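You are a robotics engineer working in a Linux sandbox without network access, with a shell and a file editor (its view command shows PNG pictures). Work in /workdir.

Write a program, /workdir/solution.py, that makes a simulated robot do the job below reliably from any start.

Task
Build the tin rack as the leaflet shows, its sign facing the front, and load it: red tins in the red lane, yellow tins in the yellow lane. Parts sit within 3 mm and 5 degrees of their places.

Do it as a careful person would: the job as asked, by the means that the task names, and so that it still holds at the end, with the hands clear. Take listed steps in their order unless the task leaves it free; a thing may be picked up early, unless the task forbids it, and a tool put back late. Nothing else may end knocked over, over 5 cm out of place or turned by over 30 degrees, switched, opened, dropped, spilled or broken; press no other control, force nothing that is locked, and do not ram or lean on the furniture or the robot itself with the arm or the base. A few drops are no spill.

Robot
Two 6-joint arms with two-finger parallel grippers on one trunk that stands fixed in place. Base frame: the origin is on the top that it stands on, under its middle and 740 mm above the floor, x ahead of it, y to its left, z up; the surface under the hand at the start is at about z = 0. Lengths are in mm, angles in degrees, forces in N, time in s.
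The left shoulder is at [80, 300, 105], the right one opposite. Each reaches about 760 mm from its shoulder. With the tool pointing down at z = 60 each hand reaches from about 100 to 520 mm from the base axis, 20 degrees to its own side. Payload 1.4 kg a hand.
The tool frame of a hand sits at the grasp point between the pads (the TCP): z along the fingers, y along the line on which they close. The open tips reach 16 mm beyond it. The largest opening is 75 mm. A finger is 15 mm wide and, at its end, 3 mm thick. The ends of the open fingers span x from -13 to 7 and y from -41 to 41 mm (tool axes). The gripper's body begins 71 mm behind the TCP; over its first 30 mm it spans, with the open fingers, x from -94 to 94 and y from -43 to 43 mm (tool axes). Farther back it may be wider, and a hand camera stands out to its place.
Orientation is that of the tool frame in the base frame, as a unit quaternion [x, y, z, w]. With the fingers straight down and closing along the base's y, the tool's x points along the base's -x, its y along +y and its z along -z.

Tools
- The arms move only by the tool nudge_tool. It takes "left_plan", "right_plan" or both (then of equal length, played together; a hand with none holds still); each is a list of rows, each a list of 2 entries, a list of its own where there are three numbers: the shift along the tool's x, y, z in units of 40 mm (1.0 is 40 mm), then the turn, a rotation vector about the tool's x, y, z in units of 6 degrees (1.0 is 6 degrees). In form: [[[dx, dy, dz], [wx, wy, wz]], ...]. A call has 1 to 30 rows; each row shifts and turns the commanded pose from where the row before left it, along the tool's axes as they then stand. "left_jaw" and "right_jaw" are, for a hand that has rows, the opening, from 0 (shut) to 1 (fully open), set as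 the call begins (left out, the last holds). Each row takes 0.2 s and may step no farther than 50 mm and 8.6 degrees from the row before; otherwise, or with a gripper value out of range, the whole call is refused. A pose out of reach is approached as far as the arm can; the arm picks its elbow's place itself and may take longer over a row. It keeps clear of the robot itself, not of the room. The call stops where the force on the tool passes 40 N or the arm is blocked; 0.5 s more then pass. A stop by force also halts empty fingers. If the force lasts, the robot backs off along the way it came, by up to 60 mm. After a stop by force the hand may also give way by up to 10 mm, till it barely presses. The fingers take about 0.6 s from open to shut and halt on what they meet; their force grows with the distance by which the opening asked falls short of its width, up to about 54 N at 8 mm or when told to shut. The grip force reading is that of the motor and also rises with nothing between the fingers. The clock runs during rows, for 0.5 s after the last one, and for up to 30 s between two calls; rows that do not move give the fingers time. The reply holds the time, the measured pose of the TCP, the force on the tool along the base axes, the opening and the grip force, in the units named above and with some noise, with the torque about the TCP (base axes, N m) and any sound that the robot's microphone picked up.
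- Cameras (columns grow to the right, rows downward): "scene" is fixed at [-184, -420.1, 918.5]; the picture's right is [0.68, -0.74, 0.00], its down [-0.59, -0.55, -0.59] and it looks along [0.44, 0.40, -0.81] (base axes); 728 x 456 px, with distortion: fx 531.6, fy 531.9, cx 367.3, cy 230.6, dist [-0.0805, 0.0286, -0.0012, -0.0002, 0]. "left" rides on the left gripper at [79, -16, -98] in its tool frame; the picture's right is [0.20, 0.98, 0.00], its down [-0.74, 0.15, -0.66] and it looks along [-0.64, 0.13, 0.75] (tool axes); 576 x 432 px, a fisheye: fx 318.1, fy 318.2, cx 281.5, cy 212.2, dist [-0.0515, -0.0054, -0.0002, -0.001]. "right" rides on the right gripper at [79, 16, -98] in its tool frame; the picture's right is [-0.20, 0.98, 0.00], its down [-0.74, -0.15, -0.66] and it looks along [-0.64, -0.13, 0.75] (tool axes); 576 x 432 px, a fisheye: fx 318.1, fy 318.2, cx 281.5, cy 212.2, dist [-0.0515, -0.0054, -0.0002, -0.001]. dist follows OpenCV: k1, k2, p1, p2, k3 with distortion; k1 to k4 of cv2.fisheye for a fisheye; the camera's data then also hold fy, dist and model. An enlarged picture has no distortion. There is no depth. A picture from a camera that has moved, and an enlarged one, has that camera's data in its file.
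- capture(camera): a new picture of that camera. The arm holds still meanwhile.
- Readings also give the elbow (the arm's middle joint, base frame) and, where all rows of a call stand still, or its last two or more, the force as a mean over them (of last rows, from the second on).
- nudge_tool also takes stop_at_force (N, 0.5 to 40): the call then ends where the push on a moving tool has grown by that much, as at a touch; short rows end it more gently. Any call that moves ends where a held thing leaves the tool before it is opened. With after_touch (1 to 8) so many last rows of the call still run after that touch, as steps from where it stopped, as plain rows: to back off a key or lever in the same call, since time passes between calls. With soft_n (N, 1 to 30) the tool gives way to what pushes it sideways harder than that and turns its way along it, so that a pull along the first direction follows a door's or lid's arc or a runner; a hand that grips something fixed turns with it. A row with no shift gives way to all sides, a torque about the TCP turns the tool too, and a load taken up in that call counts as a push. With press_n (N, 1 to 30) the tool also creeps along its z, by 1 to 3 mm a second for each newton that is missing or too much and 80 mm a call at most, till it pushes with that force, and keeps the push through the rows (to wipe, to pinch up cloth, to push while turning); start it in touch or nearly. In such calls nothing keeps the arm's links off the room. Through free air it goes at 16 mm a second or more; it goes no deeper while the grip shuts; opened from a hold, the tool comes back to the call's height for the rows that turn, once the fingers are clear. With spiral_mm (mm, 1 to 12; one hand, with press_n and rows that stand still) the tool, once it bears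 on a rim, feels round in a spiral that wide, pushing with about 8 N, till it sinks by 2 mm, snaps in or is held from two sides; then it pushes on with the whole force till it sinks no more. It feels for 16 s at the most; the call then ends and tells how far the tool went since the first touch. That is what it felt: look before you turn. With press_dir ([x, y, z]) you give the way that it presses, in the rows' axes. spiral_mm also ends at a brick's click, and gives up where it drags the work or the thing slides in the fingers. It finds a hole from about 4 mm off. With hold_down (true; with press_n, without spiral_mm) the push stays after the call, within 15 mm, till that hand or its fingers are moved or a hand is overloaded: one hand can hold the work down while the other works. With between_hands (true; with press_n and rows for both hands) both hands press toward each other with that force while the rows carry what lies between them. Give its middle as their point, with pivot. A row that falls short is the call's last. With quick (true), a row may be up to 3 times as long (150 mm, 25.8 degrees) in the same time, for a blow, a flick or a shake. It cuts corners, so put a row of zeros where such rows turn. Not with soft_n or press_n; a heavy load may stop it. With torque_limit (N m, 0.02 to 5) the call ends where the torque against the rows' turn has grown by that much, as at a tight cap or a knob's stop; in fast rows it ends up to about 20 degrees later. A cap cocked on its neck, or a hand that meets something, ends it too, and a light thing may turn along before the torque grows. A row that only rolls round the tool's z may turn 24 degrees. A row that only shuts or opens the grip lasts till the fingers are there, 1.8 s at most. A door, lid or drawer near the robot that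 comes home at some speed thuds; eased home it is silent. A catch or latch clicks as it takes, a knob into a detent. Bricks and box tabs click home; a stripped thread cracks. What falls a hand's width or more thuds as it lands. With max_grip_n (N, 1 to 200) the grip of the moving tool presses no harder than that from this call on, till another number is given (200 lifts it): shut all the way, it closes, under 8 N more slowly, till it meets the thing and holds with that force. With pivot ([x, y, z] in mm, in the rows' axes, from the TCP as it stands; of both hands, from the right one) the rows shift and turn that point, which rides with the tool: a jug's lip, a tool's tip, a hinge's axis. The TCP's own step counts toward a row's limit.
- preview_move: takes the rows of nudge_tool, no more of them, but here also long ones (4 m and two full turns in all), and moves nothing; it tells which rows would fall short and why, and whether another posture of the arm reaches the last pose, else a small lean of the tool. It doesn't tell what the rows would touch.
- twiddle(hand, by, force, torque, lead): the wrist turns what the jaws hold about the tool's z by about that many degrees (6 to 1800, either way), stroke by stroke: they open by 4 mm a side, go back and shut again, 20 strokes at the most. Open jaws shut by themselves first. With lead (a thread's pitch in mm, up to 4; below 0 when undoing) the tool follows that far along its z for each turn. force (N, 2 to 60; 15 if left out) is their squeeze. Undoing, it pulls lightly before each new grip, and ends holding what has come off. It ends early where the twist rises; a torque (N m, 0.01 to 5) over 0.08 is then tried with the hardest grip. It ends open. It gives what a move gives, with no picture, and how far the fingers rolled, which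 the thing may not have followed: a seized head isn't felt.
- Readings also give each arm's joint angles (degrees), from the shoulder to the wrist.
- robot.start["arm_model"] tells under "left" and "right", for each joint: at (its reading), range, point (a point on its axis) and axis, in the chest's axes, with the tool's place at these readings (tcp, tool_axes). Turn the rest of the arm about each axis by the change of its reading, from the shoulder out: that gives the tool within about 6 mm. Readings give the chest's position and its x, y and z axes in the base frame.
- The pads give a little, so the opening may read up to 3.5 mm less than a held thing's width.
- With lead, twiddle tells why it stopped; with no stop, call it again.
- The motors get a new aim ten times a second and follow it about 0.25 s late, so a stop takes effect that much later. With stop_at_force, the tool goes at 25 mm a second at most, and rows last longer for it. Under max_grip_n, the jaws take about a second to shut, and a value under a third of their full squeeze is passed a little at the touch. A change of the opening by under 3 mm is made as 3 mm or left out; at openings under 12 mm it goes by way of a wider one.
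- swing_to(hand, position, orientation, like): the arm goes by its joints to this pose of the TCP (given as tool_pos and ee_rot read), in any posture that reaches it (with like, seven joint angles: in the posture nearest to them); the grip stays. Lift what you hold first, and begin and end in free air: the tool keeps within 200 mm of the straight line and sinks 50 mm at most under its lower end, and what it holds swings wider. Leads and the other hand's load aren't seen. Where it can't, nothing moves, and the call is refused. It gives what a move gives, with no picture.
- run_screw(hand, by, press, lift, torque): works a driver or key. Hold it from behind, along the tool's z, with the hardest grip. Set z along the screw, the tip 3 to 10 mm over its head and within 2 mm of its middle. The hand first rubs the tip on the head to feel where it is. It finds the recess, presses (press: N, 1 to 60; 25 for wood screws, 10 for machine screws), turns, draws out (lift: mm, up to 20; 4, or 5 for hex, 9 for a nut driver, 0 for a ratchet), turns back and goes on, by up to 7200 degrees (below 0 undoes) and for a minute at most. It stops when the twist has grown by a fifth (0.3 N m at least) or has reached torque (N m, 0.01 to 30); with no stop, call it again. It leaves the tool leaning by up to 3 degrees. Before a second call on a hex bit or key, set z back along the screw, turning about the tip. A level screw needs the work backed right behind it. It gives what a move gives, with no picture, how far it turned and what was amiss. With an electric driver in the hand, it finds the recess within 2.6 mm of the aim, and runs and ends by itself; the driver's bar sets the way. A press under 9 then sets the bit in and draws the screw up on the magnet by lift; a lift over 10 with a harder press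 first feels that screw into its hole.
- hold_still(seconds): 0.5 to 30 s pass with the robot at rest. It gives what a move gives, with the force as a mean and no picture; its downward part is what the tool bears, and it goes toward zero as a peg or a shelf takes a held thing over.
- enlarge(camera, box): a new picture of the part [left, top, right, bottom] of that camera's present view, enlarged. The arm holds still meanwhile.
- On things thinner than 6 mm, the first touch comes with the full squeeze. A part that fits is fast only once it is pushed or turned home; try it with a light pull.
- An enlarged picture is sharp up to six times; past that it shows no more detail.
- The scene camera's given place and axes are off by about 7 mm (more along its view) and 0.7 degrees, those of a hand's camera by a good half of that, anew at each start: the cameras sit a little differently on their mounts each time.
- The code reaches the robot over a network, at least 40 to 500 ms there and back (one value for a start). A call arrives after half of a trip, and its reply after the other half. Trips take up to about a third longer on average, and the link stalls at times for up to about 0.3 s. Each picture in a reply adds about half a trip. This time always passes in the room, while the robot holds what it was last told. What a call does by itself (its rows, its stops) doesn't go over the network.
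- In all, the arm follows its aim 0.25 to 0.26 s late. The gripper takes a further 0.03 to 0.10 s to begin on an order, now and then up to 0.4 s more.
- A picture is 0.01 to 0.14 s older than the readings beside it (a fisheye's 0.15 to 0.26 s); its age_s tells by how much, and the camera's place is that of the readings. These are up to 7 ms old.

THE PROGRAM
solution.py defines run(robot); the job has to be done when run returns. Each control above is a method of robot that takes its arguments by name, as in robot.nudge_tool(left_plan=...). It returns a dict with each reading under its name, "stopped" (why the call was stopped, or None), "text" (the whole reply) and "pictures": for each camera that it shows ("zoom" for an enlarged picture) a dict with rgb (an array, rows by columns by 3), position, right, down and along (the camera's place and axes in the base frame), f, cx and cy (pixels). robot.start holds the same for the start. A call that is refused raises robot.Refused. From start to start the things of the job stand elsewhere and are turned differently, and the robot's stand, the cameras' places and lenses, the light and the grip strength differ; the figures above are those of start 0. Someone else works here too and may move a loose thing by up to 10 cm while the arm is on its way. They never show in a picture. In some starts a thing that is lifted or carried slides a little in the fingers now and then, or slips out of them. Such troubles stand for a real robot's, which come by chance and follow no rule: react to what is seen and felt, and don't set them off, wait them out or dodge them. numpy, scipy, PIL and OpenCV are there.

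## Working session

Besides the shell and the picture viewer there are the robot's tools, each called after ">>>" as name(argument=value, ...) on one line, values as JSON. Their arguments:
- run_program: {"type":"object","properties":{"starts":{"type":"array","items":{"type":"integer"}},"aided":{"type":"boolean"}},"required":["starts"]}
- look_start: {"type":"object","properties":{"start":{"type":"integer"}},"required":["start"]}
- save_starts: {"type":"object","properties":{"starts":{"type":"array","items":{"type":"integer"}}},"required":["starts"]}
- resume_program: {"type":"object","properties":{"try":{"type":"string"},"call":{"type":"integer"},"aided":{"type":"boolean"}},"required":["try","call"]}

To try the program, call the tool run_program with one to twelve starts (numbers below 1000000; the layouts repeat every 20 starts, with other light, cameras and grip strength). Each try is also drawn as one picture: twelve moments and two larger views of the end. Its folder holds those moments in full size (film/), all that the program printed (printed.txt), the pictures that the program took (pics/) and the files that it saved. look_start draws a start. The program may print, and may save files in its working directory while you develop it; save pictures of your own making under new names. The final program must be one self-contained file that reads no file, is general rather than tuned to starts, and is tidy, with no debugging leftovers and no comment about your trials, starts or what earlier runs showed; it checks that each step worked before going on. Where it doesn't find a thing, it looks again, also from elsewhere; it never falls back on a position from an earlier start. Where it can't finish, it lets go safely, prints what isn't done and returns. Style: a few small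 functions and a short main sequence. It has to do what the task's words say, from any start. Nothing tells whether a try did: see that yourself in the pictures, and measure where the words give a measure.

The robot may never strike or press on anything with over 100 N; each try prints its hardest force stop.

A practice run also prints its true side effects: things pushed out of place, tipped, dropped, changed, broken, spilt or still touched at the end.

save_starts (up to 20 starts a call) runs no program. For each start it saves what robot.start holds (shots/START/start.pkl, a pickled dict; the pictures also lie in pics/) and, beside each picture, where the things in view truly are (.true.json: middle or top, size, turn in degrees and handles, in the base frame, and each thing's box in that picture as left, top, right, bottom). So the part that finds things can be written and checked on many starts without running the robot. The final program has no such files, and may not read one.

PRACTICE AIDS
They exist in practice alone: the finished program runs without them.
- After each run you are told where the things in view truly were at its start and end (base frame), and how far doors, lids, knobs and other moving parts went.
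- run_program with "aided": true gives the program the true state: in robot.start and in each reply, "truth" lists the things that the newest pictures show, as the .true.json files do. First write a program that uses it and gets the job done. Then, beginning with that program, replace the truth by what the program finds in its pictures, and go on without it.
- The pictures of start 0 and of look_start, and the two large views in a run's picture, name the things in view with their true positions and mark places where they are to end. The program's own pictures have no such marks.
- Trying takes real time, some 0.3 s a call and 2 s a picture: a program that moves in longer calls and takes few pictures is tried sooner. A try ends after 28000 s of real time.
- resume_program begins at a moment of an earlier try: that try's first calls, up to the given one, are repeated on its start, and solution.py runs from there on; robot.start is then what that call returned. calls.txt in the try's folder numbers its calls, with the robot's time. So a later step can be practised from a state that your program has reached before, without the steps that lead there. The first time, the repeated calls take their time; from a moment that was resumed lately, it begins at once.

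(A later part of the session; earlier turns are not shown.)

```bash
cd /workdir && cat src/d_world.py src/g_look.py
```

```text
# ---------------------------------------------------------------- what is known of arms and parts

class World:
    """One Kalman filter over the arms' errors and the poses of the parts."""

    def __init__(self, robot):
        self.robot, self.x, self.P, self.parts, self.troubles = robot, np.zeros(0), np.zeros((0, 0)), [], 0
        self.left, self.right = Arm(self, "left"), Arm(self, "right")
        self.arms, self.surroundings = (self.left, self.right), standing_things()

    def unknowns(self, sigmas):
        index = len(self.x) + np.arange(len(sigmas))
        self.x, self.P = np.r_[self.x, np.zeros(len(sigmas))], block_diag(self.P, np.diag(np.square(sigmas)))
        return index

    def forget(self, index, keep, sigmas):
        """Keep only a share of what is known of some unknowns, and add new doubt."""
        keep = np.broadcast_to(keep, len(index))
        self.x[index] *= keep
        self.P[index] *= keep[:, None]
        self.P[:, index] *= keep
        self.P[index, index] += np.square(sigmas)

    def linearise(self, relation, index, x):
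        M = relation(x)
        J = np.zeros((6, len(x)))
        for i in index:
            J[:, i] = vector_of(inv(M) @ relation(x + 0.01 * (np.arange(len(x)) == i))) * 100
        return M, J

    def relation(self, eye, thing):
        return (lambda x: inv(eye.camera(x)) @ thing.pose(x)), np.unique(np.r_[eye.chain(), eye.mount_error, thing.chain()])

    def expect(self, eye, thing):
        """The pose of a thing in a hand camera's frame, and its covariance."""
        M, J = self.linearise(*self.relation(eye, thing), self.x)
        return M, J @ self.P @ J.T + 1e-4 * np.eye(6)

    def learn(self, eye, thing, fit):
        damp = inv(np.eye(6) + fit.information @ FIT_FLOOR)
        H, g, x = damp @ fit.information, damp @ fit.gradient, self.x
        for _ in range(3):
            M, J = self.linearise(*self.relation(eye, thing), x)
            K = self.P @ J.T @ inv(np.eye(6) + H @ J @ self.P @ J.T)
            x = self.x + K @ (g - H @ (vector_of(inv(fit.pose) @ M) - J @ (x - self.x)))
        P = self.P - K @ H @ J @ self.P
        self.x, self.P = x, (P + P.T) / 2

    def blockers(self, eye, *things):
        """The solids that may hide some things from a camera, in that camera's frame."""
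        to_camera = inv(eye.camera())
        others = [other for other in self.parts + list(self.arms) if other not in things and other.known]
        margins = [1.5 if other in self.arms else 0.0 if other.shape is BASE else 0.8 for other in others]
        poses = [to_camera @ other.pose() for other in others]
        solids = [(T, planes, m) for other, T, m in zip(others, poses, margins) for planes in other.shape.solids]
        return solids + [(to_camera, planes, 0.0) for planes in limbs(eye.other.side, eye.other.q + eye.other.errors())]

    def measure(self, thing, picture):
        return fit_shape(picture, thing.shape, *self.expect(picture.eye, thing), self.blockers(picture.eye, thing))

    def match(self, thing, picture, least, sure):
        """Fit a thing in a picture and learn from the fit if it is sound. Gives whether it is, a score and its weight."""
        fit = self.measure(thing, picture)
        good = sound(fit, least, sure) and surprise(fit, *self.expect(picture.eye, thing)) < 30
        if good:
            self.learn(picture.eye, thing, fit)
        return good, (2 * fit.share + fit.support) / 3, min(fit.count, 50) + 1

    def see(self, thing, *pictures, least=0.6, doubts=(), sure=0.95):
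        """Find a thing in pictures. If it fits poorly where expected, try each of the doubts and keep what fits best."""
        x, P = self.x.copy(), self.P.copy()
        good, scores, weights = zip(*[self.match(thing, picture, least, sure) for picture in pictures])
        best = np.average(scores, weights=weights) + (0.05 if any(good) else 0), any(good), self.x, self.P
        for sigmas, (leading, *others) in product(doubts, permutations(range(len(pictures)))):
            if best[0] > 0.75 and best[1]:
                break
            self.x, self.P = x.copy(), P.copy()
            thing.doubt(sigmas)
            good, score, _ = self.match(thing, pictures[leading], max(least, 0.72), sure)
            if good:
                scores = [score] + [self.match(thing, pictures[i], least, sure)[1] for i in others]
                score = np.average(scores, weights=np.take(weights, [leading, *others]))
                log("doubt", sigmas, pictures[leading].eye.side, round(score, 2), "against", round(best[0], 2), best[1])
                best = max(best, (score, True, self.x, self.P), key=first)
        _, seen, self.x, self.P = best
        return seen


class Part:
    """A thing of the job. Its pose is kept relative to what carries it: the table, the base or a hand."""

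    def __init__(self, world, shape):
        self.world, self.shape, self.known, self.parent, self.anchor = world, shape, False, None, np.eye(4)
        self.error, self.origin = world.unknowns(np.ones(6)), None
        world.parts.append(self)

    @property
    def contents(self):
        return [part for part in self.world.parts if part.parent is self]

    def chain(self):
        return np.r_[self.error, self.parent.chain()] if self.parent else self.error

    def pose(self, x=None):
        x = self.world.x if x is None else x
        return (self.parent.pose(x) if self.parent else np.eye(4)) @ self.anchor @ pose_of(x[self.error])

    def put(self, T, sigmas, parent=None):
        """Start afresh from the pose T in the robot's frame."""
        self.known, self.parent, self.anchor = True, parent, inv(parent.pose()) @ T if parent else T
        self.world.forget(self.error, 0, sigmas)

    def doubt(self, sigmas):
        self.world.forget(self.error, 1, sigmas)


# ---------------------------------------------------------------- finding things

ON_TABLE, NUDGED, LYING = (8, 8, 0.2, 0.05, 0.05, 4), (6, 6, 3, 3, 3, 5), (7, 7, 1, 0.01, 0.5, 5)
TWO_WAYS = [np.eye(4), turn(Z, 180)]
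Looks = namedtuple("Looks", "patches level least ways rests")
LOOKS = {BASE: Looks([(0, 200, 244)], TOP, 0.86, TWO_WAYS + [turn(Z, yaw) @ shift(y=-18) for yaw in (90, 270)],
                     [(0, ON_TABLE), (12, (10, 10, 8, 5, 5, 5))]),
         KIT: Looks([(-23, 196, 12), (23, 196, 12)], 38, 0.76, [way @ shift(y=46) for way in TWO_WAYS], [(0, ON_TABLE)]),
         RAMP: Looks([(0, 152, 36)], 24, 0.8, TWO_WAYS, [(4, (7, 7, 5, 3, 3, 5)), (TOP, (7, 7, 8, 8, 6, 5))]),
         **{tin: Looks([(0, 64, 52)], 42, 0.8, [np.eye(4)], [(36, LYING), (TIN_R, LYING), (60, (7, 7, 12, 0.01, 8, 5))]) for tin in TINS.values()}}
TABLE_VIEWS = [(330, -200), (300, -380), (500, -330), (220, -150), (300, 60), (300, 300)]


def look_at(arm, point, distance, swing=0.0, steep=15.0):
    bearing = own_bearing(arm, point) + swing
    for spread, margin, share in ((20, 40, 1), (35, 25, 0.9), (70, 25, 0.8), (180, 20, 0.7)):
        for _, q in vantages(arm, point, share * distance, bearing, steep, spread, margin):
            return travel(arm, q, opening=75)
    raise Mishap("no view of that place")


def own_bearing(arm, point):
    return np.degrees(np.arctan2(*(point - SHOULDER[arm.side])[1::-1]))


def locate(part, picture, guesses, grace=0.0):
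    """Take the best fit from some guesses (pose, doubts) for a part, if it is a good one."""
    world, fits, before = part.world, [], (part.parent, part.anchor, part.world.x.copy(), part.world.P.copy())
    for guess in guesses:
        part.put(*guess)
        fits.append(world.measure(part, picture))
    fit, (T, sigmas) = max(zip(fits, guesses), key=lambda option: merit(option[0]))
    part.known = sound(fit, LOOKS[part.shape].least - grace) and fit.cover > 0.75
    if part.known:
        part.put(T, np.multiply(sigmas, (5, 5, 1, 1, 1, 3)))
        world.learn(picture.eye, part, fit)
    else:
        part.parent, part.anchor, world.x, world.P = before
    return part.known


def spot(parts, picture):
    """Find in one picture as many as show of some like parts that aren't known yet."""
    arm, world, shape = picture.eye, parts[0].world, parts[0].shape
    looks = LOOKS[shape]
    rests = looks.rests if world.troubles else looks.rests[:1]
    for T in sightings(picture, arm.camera(), world.blockers(arm), shape.colour, looks.patches, looks.level):
        missing = [part for part in parts if not part.known]
        taken = [part for part in world.parts if part.known and part.shape is shape]
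        on_leaflet = T[0, 3] > 500 and T[1, 3] > world.base.pose()[1, 3] - 215
        if missing and not on_leaflet and all(np.linalg.norm((part.pose() - T)[:2, 3]) > 30 for part in taken):
            locate(missing[0], picture, [(T @ shift(z=level) @ way, sigmas) for level, sigmas in rests for way in looks.ways])


def views(world, places, arm=None):
    """Pictures of the places from above, then again from other sides."""
    for swing, place in product((0, 50, -50), places):
        point = np.array([*place, 20.0])
        eye = arm or min((one for one in world.arms if not one.load), key=lambda one: np.linalg.norm(point - SHOULDER[one.side]))
        with suppress(Mishap):
            make_way(eye.other, point)
            look_at(eye, point, 400, swing)
            yield eye.snap()


def search(arm, groups, places):
    """Look round till all parts of the groups are found."""
    for picture in views(arm.world, places, arm):
        for parts in groups:
            if not all(part.known for part in parts):
                spot(parts, picture)
        missing = {part.shape.name for parts in groups for part in parts if not part.known}
        if not missing:
            return
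    raise Mishap("not all the parts are found")


def study(arm, part, swings, distance=340.0):
    """Look at a part from several sides, which also tells the arm's errors."""
    for swing in swings:
        with suppress(Mishap):
            make_way(arm.other, part.pose()[:3, 3])
            look_at(arm, part.pose()[:3, 3], distance, swing, 28)
            arm.world.see(part, arm.snap())


def tell_ends(arm, ramp):
    """From above a ramp looks much the same either way round, so look at it from its side."""
    T = ramp.pose()
    make_way(arm.other, T[:3, 3])
    look_at(arm, T[:3, 3], 280, np.clip((heading(T) - own_bearing(arm, T[:3, 3])) % 180 - 90, -65, 65), 45)
    middle, normal = shift(z=(RAMP_LOW + RAMP_HIGH) / 2), np.array([-SLOPE, 0, 1]) / np.hypot(SLOPE, 1)
    guesses = [(T @ middle @ turn(normal, yaw) @ inv(middle), (4, 4, 4, 2, 3, 3)) for yaw in (0, 180)]
    if not locate(ramp, arm.snap(), guesses, 0.06 * min(arm.world.troubles, 3)):
        raise Mishap("the ramp is not where it was")
    log("NOTE ends", round(wrap(heading(ramp.pose()) - heading(T))), vector_of(inv(turn(Z, heading(ramp.pose()))) @ ramp.pose())[2:5])


def make_way(arm, *points):
    """Take an arm out to its own side, if it is near one of the points."""
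    side = np.sign(SHOULDER[arm.side][1])
    out = max([300] + [side * point[1] + 230 for point in points])
    if side * arm.pose()[1, 3] < out - 20:
        travel(arm, arm.nearest(shift(340, side * out, 170) @ DOWN))


def find_carrier(part, picture):
    """Find the base or the parts board, with all that stands in it, within a hand's width of where it was."""
    world, eye, whole = part.world, picture.eye, Shape(part.shape.name)
    pieces = [part] + part.contents
    for piece in pieces:
        whole.add(piece.shape, inv(part.pose()) @ piece.pose())
    cov, solids = np.diag(np.square((14, 14, 2, 0.4, 0.4, 4))), world.blockers(eye, *pieces)
    fits = []
    for offset in sorted(product(range(-80, 81, 40), repeat=2), key=np.linalg.norm):
        if not any(sound(fit, 0.85) for fit in fits):
            fits.append(fit_shape(picture, whole, inv(eye.camera()) @ part.pose() @ shift(*offset), cov, solids))
    fit = max(fits, key=merit)
    if sound(fit, 0.6):
        T = eye.camera() @ fit.pose
        part.put(shift(*T[:2, 3]) @ turn(Z, heading(T)), ON_TABLE)
        world.learn(eye, part, fit)
    return sound(fit, 0.6)


def find_again(part):
    """Look for a part that has gone missing: where it was last, then all over the table."""
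    world, last = part.world, part.pose()[:2, 3]
    places = [last] + sorted(np.array(TABLE_VIEWS), key=lambda place: np.linalg.norm(place - last))[:5]
    for i, picture in enumerate(views(world, places)):
        if i % len(places) == 0:
            if part.parent is world.kit:
                find_carrier(world.kit, picture)
            upright = part is world.base or part.parent is world.kit
            part.known = world.see(part, picture, least=0.7, doubts=[ON_TABLE if upright else NUDGED])
            if not part.known and part.contents:
                part.known = find_carrier(part, picture)
        if not part.known and part.shape in LOOKS:
            spot([part], picture)
        if part.known:
            return bound_table(world)
    raise Mishap(f"the {part.shape.name} can't be found")


def bound_table(world):
    """The leaflet stands somewhere behind the base and the red tins, and a basket beyond the parts board."""
    backs = [part.pose()[0, 3] + (130 if part is world.base else 50) for part in world.parts if part.shape in (BASE, TINS["red"])]
    world.leaflet[0] = max(world.leaflet[0], *backs)
    basket = apply(world.kit.pose(), corners((-200, 200), (165, 500), (0, 100)))
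    world.surroundings = standing_things(world.leaflet) + [hull(basket)]


def survey(world):
    """Find the base and all the parts."""
    left, right = world.arms
    for arm in world.arms:
        world.see(arm, arm.lens)
        arm.line(arm.pose() @ shift(60, 0, -35), 30)
        arm.feel_friction()
    base, kit = Part(world, BASE), Part(world, KIT)
    world.base, world.kit = base, kit
    search(left, [[base]], [(320, 60), (330, -10), (330, 130)])
    study(left, base, (40, -40))
    search(left, [[kit]], [(x, base.pose()[1, 3] + y) for x, y in ((330, 290), (290, 260), (370, 320))])
    study(left, kit, (45,), 380)
    kit.shape, plates = BARE_BOARD, [Part(world, shape) for shape, _ in PLATES]
    for plate, (_, y) in zip(plates, PLATES):
        plate.put(kit.pose() @ shift(0, y, BOARD), (0.7, 0.3, 0.1, 0.3, 0.05, 0.2), kit)
    study(right, base, (0, -40, 40))
    ramps, reds, yellows = ([Part(world, shape) for _ in range(n)] for shape, n in ((RAMP, 2), (TINS["red"], 3), (TINS["yellow"], 3)))
    search(right, [reds, yellows, ramps], TABLE_VIEWS[:4])
    world.leaflet = [450, base.pose()[1, 3]]
    bound_table(world)
    return ramps, plates[3:], plates[1:3], plates[0], reds, yellows
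```

```bash
cd /workdir && cat src/b_shapes.py src/c_vision.py
```

```text
# ---------------------------------------------------------------- shapes of the parts

def hull(points):
    """The bounding planes (outward normal, offset) of the convex solid round the points."""
    return np.unique(ConvexHull(points).equations.round(5), axis=0)


def corners(xs, ys, zs):
    return np.array([(x, y, z) for x in xs for y in ys for z in zs], float)


def dots(a, b, step):
    n = max(1, int(np.linalg.norm(np.subtract(b, a)) / step))
    return a + (np.arange(n)[:, None] + 0.5) / n * np.subtract(b, a)


class Shape:
    """A thing in its own frame: x along its length, z up.

    edges: rows of point, direction and the normals of the two faces that meet there, each as long
    as its face is wide. solids: convex pieces. rim: points for keeping clear. painted: how far from
    its middle the faces have its colour.
    """

    def __init__(self, name, colour=None):
        self.name, self.colour, self.painted, self.round, self.thickness = name, colour, 0.0, False, 0.0
        self.edges, self.solids, self.rim = np.zeros((0, 12)), [], np.zeros((0, 3))

    def edge(self, a, b, face, other, step=3.0):
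        along = np.subtract(b, a) / np.linalg.norm(np.subtract(b, a))
        self.edges = np.vstack([self.edges] + [np.r_[p, along, face, other] for p in dots(a, b, step)])

    def outline(self, x0, x1, y0, y1, z):
        ring = [(x0, y0, z), (x1, y0, z), (x1, y1, z), (x0, y1, z)]
        for a, b in zip(ring, ring[1:] + ring[:1]):
            self.edge(a, b, 99 * Z, 99 * Z, 4.0)

    def solid(self, points):
        self.solids.append(hull(points))
        self.rim = np.vstack([self.rim, points])
        return self

    def foot(self, length, inset):
        """The tapered lowest millimetres of a part that goes into the base. Its edges count only as outlines."""
        signs = np.array([(-1, -1, 0), (1, -1, 0), (1, 1, 0), (-1, 1, 0)])
        upper = signs * (length / 2, self.thickness / 2, 0) + FOOT * Z
        lower = upper - signs * (*inset, 0) - FOOT * Z
        for i, out in enumerate((-X, -Y, X, Y)):
            taper = (FOOT * out - inset[i % 2] * Z) / 99
            self.edge(upper[i - 1], upper[i], 9 * out, taper)
            self.edge(lower[i - 1], lower[i], -Z, taper)
        return self.solid(np.vstack([upper, lower]))

    def add(self, other, T):
        turned = (other.edges.reshape(-1, 4, 3) @ T[:3, :3].T).reshape(-1, 12)
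        self.edges = np.vstack([self.edges, turned + np.r_[T[:3, 3], np.zeros(9)]])
        self.solids += [planes @ inv(T) for planes in other.solids]
        self.rim = np.vstack([self.rim, apply(T, other.rim)])


def prism(name, colour, profile, thickness, pieces):
    """A board cut to an anticlockwise profile in x and z; pieces are convex parts of that profile."""
    shape, half = Shape(name, colour), thickness / 2 * Y
    shape.painted, shape.thickness = 0.0 if colour == "cream" else np.inf, thickness
    ring = np.array([(x, 0, z) for x, z in profile], float)
    sides = np.roll(ring, -1, 0) - ring
    faces = np.cross(Y, sides)
    for i, (a, side, face) in enumerate(zip(ring, sides, faces)):
        if np.linalg.norm(side) > 5 and not a[2] == a[2] + side[2] == FOOT:
            for s in (-1, 1):
                shape.edge(a + s * half, a + side + s * half, 25 * s * Y, face * thickness / np.linalg.norm(face))
        if a[2] != FOOT and np.cross(sides[i - 1], side)[1] < -0.5 * np.linalg.norm(side) * np.linalg.norm(sides[i - 1]):
            shape.edge(a - 0.8 * half, a + 0.8 * half, faces[i - 1], face, 2.0)
        shape.rim = np.vstack([shape.rim, dots(a - half, a + side - half, 20), dots(a + half, a + side + half, 20)])
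    for piece in pieces:
        shape.solid([(x, y, z) for x, z in piece for y in (-half[1], half[1])])
    return shape


def notch(x, mouth, depth):
    """A notch with a lead-in, run through from +x to -x when it is cut downward (depth below 0)."""
    s = -np.sign(depth)
    side = [(5.3, mouth), (3.45, mouth - s * 4), (3.45, mouth + depth)]
    return [(x + s * w, z) for w, z in side] + [(x - s * w, z) for w, z in side[::-1]]


def box2(x0, x1, z0, z1):
    return [(x0, z0), (x1, z0), (x1, z1), (x0, z1)]


def base_shape():
    shape = Shape("base", "blue").solid(corners((-100, 100), (-122, 122), (0, TOP)))
    shape.thickness = PITCH - 35.4
    shape.rim = np.vstack([corners((-100, 100), np.linspace(-122, 122, 13), (0, TOP)), corners(range(-80, 81, 20), (-122, 122), (0, TOP))])
    shape.outline(-100, 100, -122.2, 122, TOP)
    shape.outline(-70.6, 70.6, SIGN_Y - 1.8, SIGN_Y + 1.8, TOP)
    for x in (-PITCH, 0, PITCH):
        shape.outline(x - 3.4, x + 3.4, WALL_Y - 85.9, WALL_Y + 85.9, TOP)
    for x in (-PITCH / 2, PITCH / 2):
        shape.outline(x - 17.7, x + 17.7, RAMP_Y - 76.7, RAMP_Y + 76.7, TOP)
        shape.outline(x - 30.2, x + 30.2, -102.9, -76.5, TOP)
    return shape


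def wall_shape():
    profile = ([(-85, FOOT), (85, FOOT), (85, TAB), (105, TAB), (105, HIGH)] + notch(NOTCH, HIGH, -12) + [(74, HIGH), (-66, LOW)]
               + notch(-NOTCH, LOW, -12) + [(-105, LOW), (-105, TAB), (-85, TAB)])
    pieces = [box2(-85, 85, FOOT, TAB + 1), box2(-105, 105, TAB, LOW), [(-66, LOW), (105, LOW - 1), (105, HIGH), (74, HIGH)]]
    return prism("wall", "wood", profile, 6, pieces).foot(170, (1.5, 1.5))


def bar_shape():
    notches = [point for x in (-PITCH, 0, PITCH) for point in notch(x, 0, 16)]
    return prism("cross bar", "green", [(-98, 0)] + notches + [(98, 0), (98, 36), (-98, 36)], 6, [box2(-98, 98, 0, 36)])


def sign_shape():
    return prism("sign", "cream", box2(-70, 70, FOOT, 36), 3, [box2(-70, 70, FOOT, 36)]).foot(140, (1.5, 0.7))


def ramp_shape():
    profile = [(-76, FOOT), (76, FOOT), (76, RAMP_HIGH), (-76, RAMP_LOW)]
    return prism("ramp", "brown", profile, 34, [profile]).foot(152, (1.5, 1.5))


def tin_shape(colour):
    """A tin about its middle; its edges are those of the paper label and the outlines of its two beads."""
    shape = Shape(colour + " tin", colour)
    shape.painted, shape.round, shape.thickness = LABEL + 1, True, 2 * TIN_R
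    out = [np.array([0, np.cos(a), np.sin(a)]) for a in np.radians(np.arange(0, 360, 7.5))]
    for before, n, after in zip(np.roll(out, 1, 0), out, np.roll(out, -1, 0)):
        shape.edge(LABEL_R * n - LABEL * X, LABEL_R * n + LABEL * X, (before + n) / 99, (n + after) / 99)
        for s in (-1, 1):
            shape.edge(LABEL_R * n + s * LABEL * X, LABEL_R * after + s * LABEL * X, 8 * n, 8 * n)
            across = [np.cos(a) * n + np.sin(a) * s * X for a in np.radians(np.arange(-15, 76, 15))]
            for inner, m, outer in zip(across[::2], across[1::2], across[2::2]):
                point = (RIM_R - BEAD) * n + (RIM_X - BEAD) * s * X + BEAD * m
                shape.edge(point + before - after, point + after - before, inner / 99, outer / 99, 9.0)
    return shape.solid([LABEL_R * n + x * X for n in out[::3] for x in (-35, 35)])


def board_shape(loaded):
    """The parts board with its rails, bare or with the six plates standing in them."""
    shape = Shape("parts board", "green").solid(corners((-140, 140), (-135, 135), (0, BOARD)))
    shape.outline(-140, 140, -135, 135, BOARD)
    for plate, y in PLATES:
        shape.solid(corners((-60, 60), (y - 8, y + 8), (0, BOARD + (20 if plate is WALL else 12))))
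        if loaded:
            shape.add(plate, shift(0, y, BOARD))
    return shape


@lru_cache(None)
def hand_shape(opening):
    """The gripper in the tool frame; its edges are the fingers' outlines."""
    shape = Shape("hand")
    for s in (-1, 1):
        front = [(x, s * (opening / 2 + t), z) for x, t, z in FINGER_FRONT]
        back = [(x, s * (opening / 2 + 0.7), z) for x, z in FINGER_BACK]
        for line in (front, back):
            for a, b in zip(line, line[1:]):
                shape.edge(a, b, 0 * Z, 0 * Z, 2.5)
        cuts = [corners((x, 7), (s * opening / 2, s * (opening / 2 + t)), [z]) for x, t, z in FINGER_CUTS]
        for a, b in zip(cuts, cuts[1:]):
            shape.solid(np.vstack([a, (a + b) / 2, b]))
    shape.solid(corners((-86, -40, 8), (-50, -25, 0, 25, 50), (-68, -110)))
    shape.rim = np.vstack([shape.rim, CAMERA_BOX, corners((-80, -8), (-35, 35), (-150, -200))])
    return shape


TOP, BOARD, PITCH, WALL_Y, RAMP_Y, SIGN_Y = 21.0, 9.0, 80.0, 9.5, 5.5, -111.85
FOOT, TAB, LOW, HIGH, NOTCH = 3.0, 9.3, 59.2, 83.0, 92.0
RAMP_LOW, RAMP_HIGH, TIN_R, LABEL_R, LABEL = 16.0, 32.0, 26.5, 26.0, 30.5
SLOPE = (RAMP_HIGH - RAMP_LOW) / 152
RIM_R, RIM_X, BEAD = 26.5, 35.0, 1.3
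FINGER_FRONT = [(6.07, 3.56, 12), (6.32, 4.8, 4), (6.58, 6.18, -5), (6.83, 7.7, -14), (7.08, 11.25, -23),
                (7.33, 14.72, -32), (7.59, 18.21, -41), (7.84, 21.69, -50)]
FINGER_BACK = [(-9.52, 12), (-14.87, 6), (-19.75, 0), (-25.05, -8), (-30.44, -16), (-37.53, -26)]
FINGER_CUTS = [(-7, 3, 16), (-20, 5.5, 0), (-29, 7.7, -14), (-48, 18, -40), (-80, 25, -68)]
CAMERA_BOX = corners((65, 95), (-30, 0, 30), (-84, -112))
BASE, WALL, BAR, SIGN, RAMP = base_shape(), wall_shape(), bar_shape(), sign_shape(), ramp_shape()
TINS = {colour: tin_shape(colour) for colour in ("red", "yellow")}
PLATES = [(SIGN, -115), (BAR, -69), (BAR, -23), (WALL, 23), (WALL, 69), (WALL, 115)]
KIT, BARE_BOARD = board_shape(True), board_shape(False)


# ---------------------------------------------------------------- pictures and edges

def sample(image, uv):
    uv = uv.astype(np.float32)
    return cv2.remap(image, uv[..., 0], uv[..., 1], cv2.INTER_LINEAR, borderMode=cv2.BORDER_REPLICATE)


COLOURS = {"blue": [(-1, 1, 0.06), (0, 1, -0.14)], "green": [(-1, 0, 0.12), (0, -1, 0.16)],
           "red": [(1, 0.7, 0.36)], "yellow": [(-1.5, -1, 0.42), (1, 0, 0.0)],
           "brown": [(1, 0.45, 0.09), (0, -1, 0.26), (-1, -0.7, -0.3)], "wood": [(0, -1, 0.24), (1, 0, 0.02), (0, 1, -1.2)],
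           "cream": [(1, 0, -0.08), (-1, 0, -0.35), (0, 1, -0.5), (0, -1, 0.0)]}


def likeness(rgb, colour):
    """From 0 to 1, how well pixels lie within a colour's bounds on log red over green and log blue over green."""
    r, g, b = np.moveaxis(np.log(rgb + 2), -1, 0)
    inside = np.min([u * (r - g) + v * (b - g) - bound for u, v, bound in COLOURS[colour]], 0)
    return np.clip(inside / 0.08 + 0.5, 0, 1)


class Picture:
    """A picture of a hand camera, whole (fisheye) or enlarged (no distortion)."""

    def __init__(self, data, eye):
        self.eye = eye
        self.image = cv2.GaussianBlur(data["rgb"].astype(np.float32), (0, 0), 0.7)
        self.f, self.centre = np.array([data["f"], data.get("fy", data["f"])]), np.array([data["cx"], data["cy"]])
        self.dist = data["dist"] if data.get("model") == "fisheye" else None
        self.pose = shift(*data["position"])
        self.pose[:3, :3] = Rot.from_matrix(np.c_[data["right"], data["down"], data["along"]]).as_matrix()

    def project(self, points):
        r = np.hypot(points[..., 0], points[..., 1]) + 1e-9
        a = np.minimum(np.arctan2(r, points[..., 2]), 1.4)
        radius = np.tan(a) if self.dist is None else a * np.polyval(np.r_[self.dist[::-1], 1], a * a)
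        return points[..., :2] * (radius / r)[..., None] * self.f + self.centre

    def shows(self, points):
        uv = self.project(points)
        inside = (uv > 4).all(-1) & (uv < np.array(self.image.shape[1::-1]) - 5).all(-1)
        return inside & (points[..., 2] > 0.54 * np.linalg.norm(points, axis=-1))


def hidden(points, solids):
    """Which points, in the camera's frame, lie behind one of the solids: (pose, planes, margin) each."""
    covered = np.zeros(len(points), bool)
    for T, planes, margin in solids:
        normals = planes[:, :3] @ T[:3, :3].T
        at_lens = planes[:, 3] - normals @ T[:3, 3] - margin
        slope = points @ normals.T + 1e-12
        reach = -at_lens / slope
        covered |= np.where(slope < 0, reach, 0).max(1) < np.minimum(np.where(slope > 0, reach, 1).min(1), 1)
    return covered


def facing_edges(picture, shape, M):
    """The edge samples that would show if nothing were in the way, with the shape at M in the camera's frame."""
    edges = shape.edges
    to_lens = inv(M)[:3, 3] - edges[:, :3]
    scale = picture.f[0] / (to_lens ** 2).sum(1)
    a, b = (to_lens * edges[:, 6:9]).sum(1) * scale, (to_lens * edges[:, 9:]).sum(1) * scale
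    edges = edges[(a * b <= 0) | (np.minimum(a, b) > 3)]
    own = [] if shape.name == "hand" else [(M, planes, -0.4) for planes in shape.solids]
    return edges[~hidden(apply(M, edges[:, :3]), own)]


def seen_edges(picture, shape, M, solids):
    edges = facing_edges(picture, shape, M)
    edges = edges[picture.shows(apply(M, edges[:, :3]))]
    return edges[~hidden(apply(M, edges[:, :3]), solids)]


def edge_motion(picture, M, edges):
    """Each edge sample's pixel, the way along and across it, and how a small move of the shape shifts it across."""
    points = apply(M, edges[:, :3])
    uv = picture.project(points)
    G = np.stack([picture.project(points + 0.1 * M[:3, i]) - uv for i in range(3)], -1) * 10
    along = np.einsum("nij,nj->ni", G, edges[:, 3:6])
    along /= np.linalg.norm(along, axis=1, keepdims=True) + 1e-9
    across = along[:, ::-1] * [-1, 1]
    g = np.einsum("ni,nij->nj", across, G)
    return uv, along, across, np.c_[g, np.radians(np.cross(edges[:, :3], g))]


def edge_profiles(picture, shape, M, edges, reach, step):
    """Contrast across each edge sample, counting only where the shape's colour is on the inner side."""
    uv, along, across, J = edge_motion(picture, M, edges)
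    offsets = np.arange(-reach - step, reach + 1.1 * step, step)
    line = uv[:, None] + offsets[:, None] * across[:, None]
    colours = sum(sample(picture.image, line + a * along[:, None]) for a in (-1.5, 0, 1.5)) / 3
    contrast = np.linalg.norm(colours[:, 2:] - colours[:, :-2], axis=2) / (2 * step)
    if shape.painted:
        to_lens, faces = inv(M)[:3, 3] - edges[:, :3], (edges[:, 6:9], edges[:, 9:])
        outline = (to_lens * faces[0]).sum(1) * (to_lens * faces[1]).sum(1) < 0
        outward = (J[:, :3] * sum(n / np.linalg.norm(n, axis=1, keepdims=True) for n in faces)).sum(1) * outline
        before, after = (likeness(sample(picture.image, line[:, 1:-1] + d * across[:, None]), shape.colour) for d in (-2, 2))
        coloured = np.maximum(before * (outward >= 0)[:, None], after * (outward <= 0)[:, None])
        contrast *= np.where(abs(edges[:, :1]) < shape.painted, 0.1 + 0.9 * coloured, 0.5)
    return offsets[1:-1], contrast, J


def search_pose(picture, shape, guess, cov, solids, rng):
    """The pose with the most contrast along the shape's edges, among ever closer random draws."""
    M, root, W = guess, np.linalg.cholesky(cov), inv(cov)
    for _ in range(6):
        edges = seen_edges(picture, shape, M, solids)
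        edges = edges[::len(edges) // 250 + 1]
        if len(edges) < 8:
            break
        _, contrast, J = edge_profiles(picture, shape, M, edges, 60, 1.0)
        spread = np.sqrt(((J @ root) ** 2).sum(1).mean())
        if spread < 0.5:
            break
        blur = np.clip(spread / 4, 0.7, 4)
        gain = cv2.GaussianBlur(contrast / (contrast + 8), (1, 2 * int(3 * blur) + 1)[::-1], blur)
        gain -= cv2.blur(gain, (2 * int(4 * blur) + 5, 1))
        draws = np.vstack([np.zeros(6), rng.standard_normal((3000, 6)) @ root.T])
        score = gain[np.arange(len(J)), np.clip(np.rint(draws @ J.T).astype(int) + 60, 0, 120)].mean(1)
        total = draws + vector_of(inv(guess) @ M)
        M = M @ pose_of(draws[np.argmax(score - 0.002 / blur * ((total @ W) * total).sum(1))])
        root = root @ np.linalg.cholesky(inv(np.eye(6) + root.T @ J.T @ J @ root / len(J) / (0.3 * spread) ** 2))
    return M


Fit = namedtuple("Fit", "pose information gradient share support count cover")


def refine_pose(picture, shape, M, guess, cov, solids):
    """Robust least squares from the shape's edges to the nearest edges of the picture."""
    W = inv(cov)
    for reach in (4, 3, 2, 2):
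        edges = seen_edges(picture, shape, M, solids)
        if len(edges) < 8:
            return Fit(guess, np.zeros((6, 6)), np.zeros(6), 0.0, 0.0, 0, 0.0)
        offsets, contrast, J = edge_profiles(picture, shape, M, edges, reach + 1, 0.5)
        inner = contrast[:, 1:-1]
        peaks = inner * (inner >= contrast[:, :-2]) * (inner >= contrast[:, 2:])
        k = (peaks * np.exp(-0.5 * (offsets[1:-1] / reach) ** 2)).argmax(1) + 1
        a, b, c = (contrast[np.arange(len(k)), k + i] for i in (-1, 0, 1))
        found = offsets[k] + np.clip(0.25 * (a - c) / np.minimum(a - 2 * b + c, -1e-6), -0.5, 0.5)
        strength = b / (b + 8) * (peaks.max(1) > 2.5)
        step, start = np.zeros(6), vector_of(inv(guess) @ M)
        for _ in range(6):
            w = strength / (1 + ((found - J @ step) / (0.25 * reach + 0.1)) ** 2) ** 2 / EDGE_NOISE ** 2
            H = J.T @ (J * w[:, None])
            step = np.linalg.solve(H + W, J.T @ (w * found) - W @ start)
        M = M @ pose_of(step)
    error = found - J @ step
    hits = (abs(error) < max(1.6 if shape.round else 1, 0.3 * np.median(np.linalg.norm(J[:, :3], axis=1)))) & (strength > 0)
    floor = 1.5 * np.mean(J[:, :3] ** 2) * np.eye(6)
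    support = eigh(J[hits].T @ J[hits] + floor, J.T @ J + floor, eigvals_only=True)[0]
    return Fit(M, H, J.T @ (w * error), hits.mean(), support, len(edges), len(edges) / len(facing_edges(picture, shape, M)))


def merit(fit):
    return (2 * fit.share + fit.support) / 3 * fit.cover ** 0.3


def surprise(fit, guess, cov):
    """The square of the fit's distance from the guess, in standard deviations."""
    off = vector_of(inv(guess) @ fit.pose)
    return off @ inv(cov + 9 * FIT_FLOOR) @ off


def sound(fit, least, sure=0.95):
    """Enough edges match, and either they pin the pose down in every direction or nearly all of them match."""
    return fit.count >= 20 and fit.share >= least and (fit.support >= 0.3 or fit.share >= sure)


def fit_shape(picture, shape, guess, cov, solids):
    """The best of several fits. With a wide doubt they set out from poses drawn at random.

    Long edges match anywhere along their length, so a poor fit is also slid along the shape's axes.
    """
    refine = lambda start: refine_pose(picture, shape, start, guess, cov, solids)
    fine = lambda fit: min(fit.share, fit.support + 0.3) >= 0.86
    rng, fits, wide = np.random.default_rng(0), [refine(guess)], np.trace(cov[3:, 3:]) > 100
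    while len(fits) < 2 or len(fits) < (24 if wide else 5) and not any(map(fine, fits)):
        start = guess @ pose_of(rng.multivariate_normal(np.zeros(6), cov)) if wide and len(fits) > 1 else guess
        fits.append(refine(search_pose(picture, shape, start, cov * (0.3 if wide else 1), solids, rng)))
    best = max(fits, key=merit)
    for axis in (X, Y):
        if best.count and not fine(best):
            slides = [shift(*way * d * axis) for d in np.arange(3, 3 * np.sqrt(axis @ cov[:3, :3] @ axis) + 1, 3) for way in (1, -1)]
            best = max([best] + [refine(best.pose @ slide) for slide in slides], key=lambda fit: merit(fit) - 0.003 * surprise(fit, guess, cov))
    return best


def sightings(picture, camera, solids, colour, patches, level):
    """Places and headings, best first, where rectangles (y, length, width) at a height stand out in a colour."""
    xs, ys = np.arange(60, 740, 4), np.arange(-640, 700, 4)
    points = apply(inv(camera), corners(xs, ys, [level]))
    likely = likeness(sample(picture.image, picture.project(points).reshape(len(xs), -1, 2)), colour)
    clear = (picture.shows(points) & ~hidden(points, solids) & (np.linalg.norm(points, axis=1) < 700)).reshape(likely.shape)
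    view, near = np.where(clear, likely, 0.25).astype(np.float32), corners(*[np.arange(-180, 181, 4)] * 2, [0])
    scores = []
    for yaw in range(0, 180, 5):
        x, y, _ = apply(turn(Z, -yaw), near).T.reshape(3, 91, 91)
        outside = np.min([np.maximum(abs(x) - length / 2, abs(y - at) - width / 2) for at, length, width in patches], 0)
        inner, ring = outside <= 0, (outside > 5) & (outside < 18)
        scores.append(cv2.filter2D(view, -1, inner / inner.sum() - ring / ring.sum()))
    best, yaws, found = np.max(scores, 0), 5 * np.argmax(scores, 0), []
    while best.max() > 0.25 and len(found) < 6:
        i, j = np.unravel_index(best.argmax(), best.shape)
        found.append(shift(xs[i], ys[j]) @ turn(Z, yaws[i, j]))
        x, y, _ = abs(apply(inv(found[-1]), corners(xs, ys, [0])).T.reshape(3, *best.shape))
        best[(x < 0.7 * patches[0][1]) & (y < max(0.7 * patches[0][2], 20))] = 0
    return found


EDGE_NOISE, FIT_FLOOR = 0.8, np.diag([0.1, 0.1, 0.1, 0.04, 0.04, 0.04]) ** 2
```

```bash
cd /workdir && cat sm.sh mis.sh lg.sh; ls runs | tail -14; ls runs/041_start90*/ck_* | head -40
```

```text
#!/bin/bash
# sm.sh RUNDIRPREFIX : one line per step
for D in $(ls -d /workdir/runs/$1*); do echo "## $D"
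python3 - $D <<'P'
import sys,re
out=''
for l in open(sys.argv[1]+'/log.txt'):
    l=re.sub(r'\s+',' ',l.strip())
    if l.startswith('=='): print(out); w=l.split(); out=f'{w[2]}@{w[4]}/{w[6]}s'
    elif l.startswith('grip'): out+=' '+l.split(' [')[0][5:]
    elif l.startswith('watch'): out+=' w'+l.split()[1]
    elif l.startswith('change'): out+=' c'+l.split()[1]
    elif l.startswith('felt'): out+=' F'+l.split()[-1]
    elif l.startswith('seen'): out+=' S'+l.split()[-1]
    elif l.startswith('home?') and float(l.split()[-2])<100: out+=' H'+'/'.join(l.split()[-2:])+('' if 'True' in l else '?')
    elif l.startswith(('MISHAP','SYNC','turn','NOTE')): out+=' '+l[:90]
    elif l.startswith('PREVIEW'): out+=' P'
    elif re.match(r'o\d+',l) and ' base ' not in l and out and not (' wall ' in l and int(out.split('@')[0].split('m')[0])>4) and not (' cross ' in l and int(out.split('@')[0].split('m')[0])>7):
        m=re.match(r'(o\d+) (\w) (.*?) ([\d.]+)/([\d.]+)/(\d+) d \[(.*?)\]',l); d=[float(x) for x in m.group(7).split()]
        if float(m.group(4))<0.7 or max(map(abs,d[:3]))>5.5 and 'c' in out[-7:]+'c' and float(m.group(4))>0 and max(map(abs,d))>6.5: out+=f' <{m.group(1)}{m.group(2)} {m.group(3)[:4]} {m.group(4)}/{m.group(5)} {[round(x) for x in d]}>'.replace(', ',',')
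print(out)
P
done
#!/bin/bash
# mis.sh RUNDIR K BEFORE AFTER : log round the K-th mishap
D=$(ls -d /workdir/runs/$1* | tail -1); n=$(grep -n "MISHAP" $D/log.txt | sed -n "${2}p" | cut -d: -f1)
sed -n "$((n>$3?n-$3:1)),$((n+$4))p" $D/log.txt | sed 's/ s \[.*//; s/  */ /g; s/np.float64//g; s/array//g' | cut -c1-${5:-170}
#!/bin/bash
# lg.sh RUNPREFIX FROM TO : compact log
D=$(ls -d /workdir/runs/$1* | tail -1)
sed -n "${2:-1},${3:-\$}p" $D/log.txt | grep -v "^#.* g [0-9.]* *$" | sed 's/ s \[.*//; s/  */ /g; s/np.float64//g; s/array//g' | cut -c1-${4:-200}
039_start91
040_start91
041_start73
041_start74
041_start75
041_start76
041_start77
041_start78
041_start79
041_start80
041_start87
041_start88
041_start89
041_start90
runs/041_start90/ck_0_48.pkl
runs/041_start90/ck_10_718.pkl
runs/041_start90/ck_11_747.pkl
runs/041_start90/ck_12_774.pkl
runs/041_start90/ck_13_807.pkl
runs/041_start90/ck_14_835.pkl
runs/041_start90/ck_1_82.pkl
runs/041_start90/ck_2_119.pkl
runs/041_start90/ck_3_154.pkl
runs/041_start90/ck_4_186.pkl
runs/041_start90/ck_4m1_306.pkl
runs/041_start90/ck_4m2_432.pkl
runs/041_start90/ck_5_465.pkl
runs/041_start90/ck_6_499.pkl
runs/041_start90/ck_7_529.pkl
runs/041_start90/ck_8_657.pkl
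runs/041_start90/ck_9_688.pkl
```

```bash
cd /workdir && for r in runs/041_*; do echo -n "$(basename $r): "; awk '/== checkpoint/{k=$3} /^entry/{n[k]++} END{for(i=0;i<14;i++){s=0; for(j in n){split(j,a,"m"); if(a[1]==i) s+=n[j]}; printf "%d ", s}; print ""}' $r/log.txt; done; for r in runs/039_* runs/038_*; do echo -n "$(basename $r): "; awk '/== checkpoint/{k=$3} /^entry/{n[k]++} END{for(i=0;i<14;i++){s=0; for(j in n){split(j,a,"m"); if(a[1]==i) s+=n[j]}; printf "%d ", s}; print ""}' $r/log.txt; done
```

```text
041_start73: 2 1 1 1 1 1 1 3 1 1 1 1 1 1 
041_start74: 1 1 1 2 38 3 1 1 1 1 1 1 1 1 
041_start75: 1 1 1 1 1 1 1 1 1 1 2 1 1 1 
041_start76: 1 1 1 1 1 1 1 2 1 2 1 1 1 1 
041_start77: 1 1 1 1 10 1 1 1 1 1 1 1 1 1 
041_start78: 1 1 1 1 2 1 1 1 1 1 3 1 1 1 
041_start79: 3 1 1 1 1 1 1 2 1 1 1 1 1 2 
041_start80: 1 1 1 1 1 1 1 2 1 1 1 1 1 1 
041_start87: 1 1 1 1 6 1 1 1 1 1 1 1 1 1 
041_start88: 1 1 1 1 1 1 1 1 1 1 2 1 1 1 
041_start89: 1 1 1 1 1 1 1 1 1 1 1 1 1 1 
041_start90: 1 1 1 1 19 1 1 4 1 1 1 1 1 1 
039_start61: 1 1 1 1 1 1 1 1 1 1 1 1 2 3 
039_start62: 1 1 1 1 1 1 1 2 2 1 1 1 1 1 
039_start63: 1 1 1 1 1 1 3 1 1 2 1 1 1 1 
039_start64: 1 1 1 1 1 1 1 1 1 1 1 1 1 1 
039_start65: 1 1 1 1 1 1 1 1 1 2 1 1 1 1 
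039_start66: 1 1 1 1 1 3 1 1 1 1 1 1 1 1 
039_start67: 1 0 1 1 1 1 1 1 1 1 1 3 1 1 
039_start68: 1 0 1 1 1 5 1 1 1 1 1 4 4 1 
039_start69: 1 1 1 1 1 1 1 1 1 1 1 1 1 1 
039_start70: 1 1 1 1 10 1 1 1 1 1 1 1 1 1 
039_start72: 1 1 1 1 1 1 1 1 1 1 1 1 1 1 
039_start91: 1 1 1 1 1 1 1 1 1 1 2 1 1 1 
038_start55: 1 1 1 1 1 3 1 1 1 1 1 1 1 1 
038_start56: 3 1 1 1 1 1 1 1 2 1 2 1 1 1 
038_start57: 1 1 1 1 1 1 1 1 1 1 2 1 1 1 
038_start58: 1 1 1 1 2 1 1 1 1 1 2 1 1 1 
038_start59: 1 1 1 1 1 1 1 1 4 1 1 1 1 1 
038_start60: 1 1 1 1 1 1 1 1 1 1 1 1 1 1 
```

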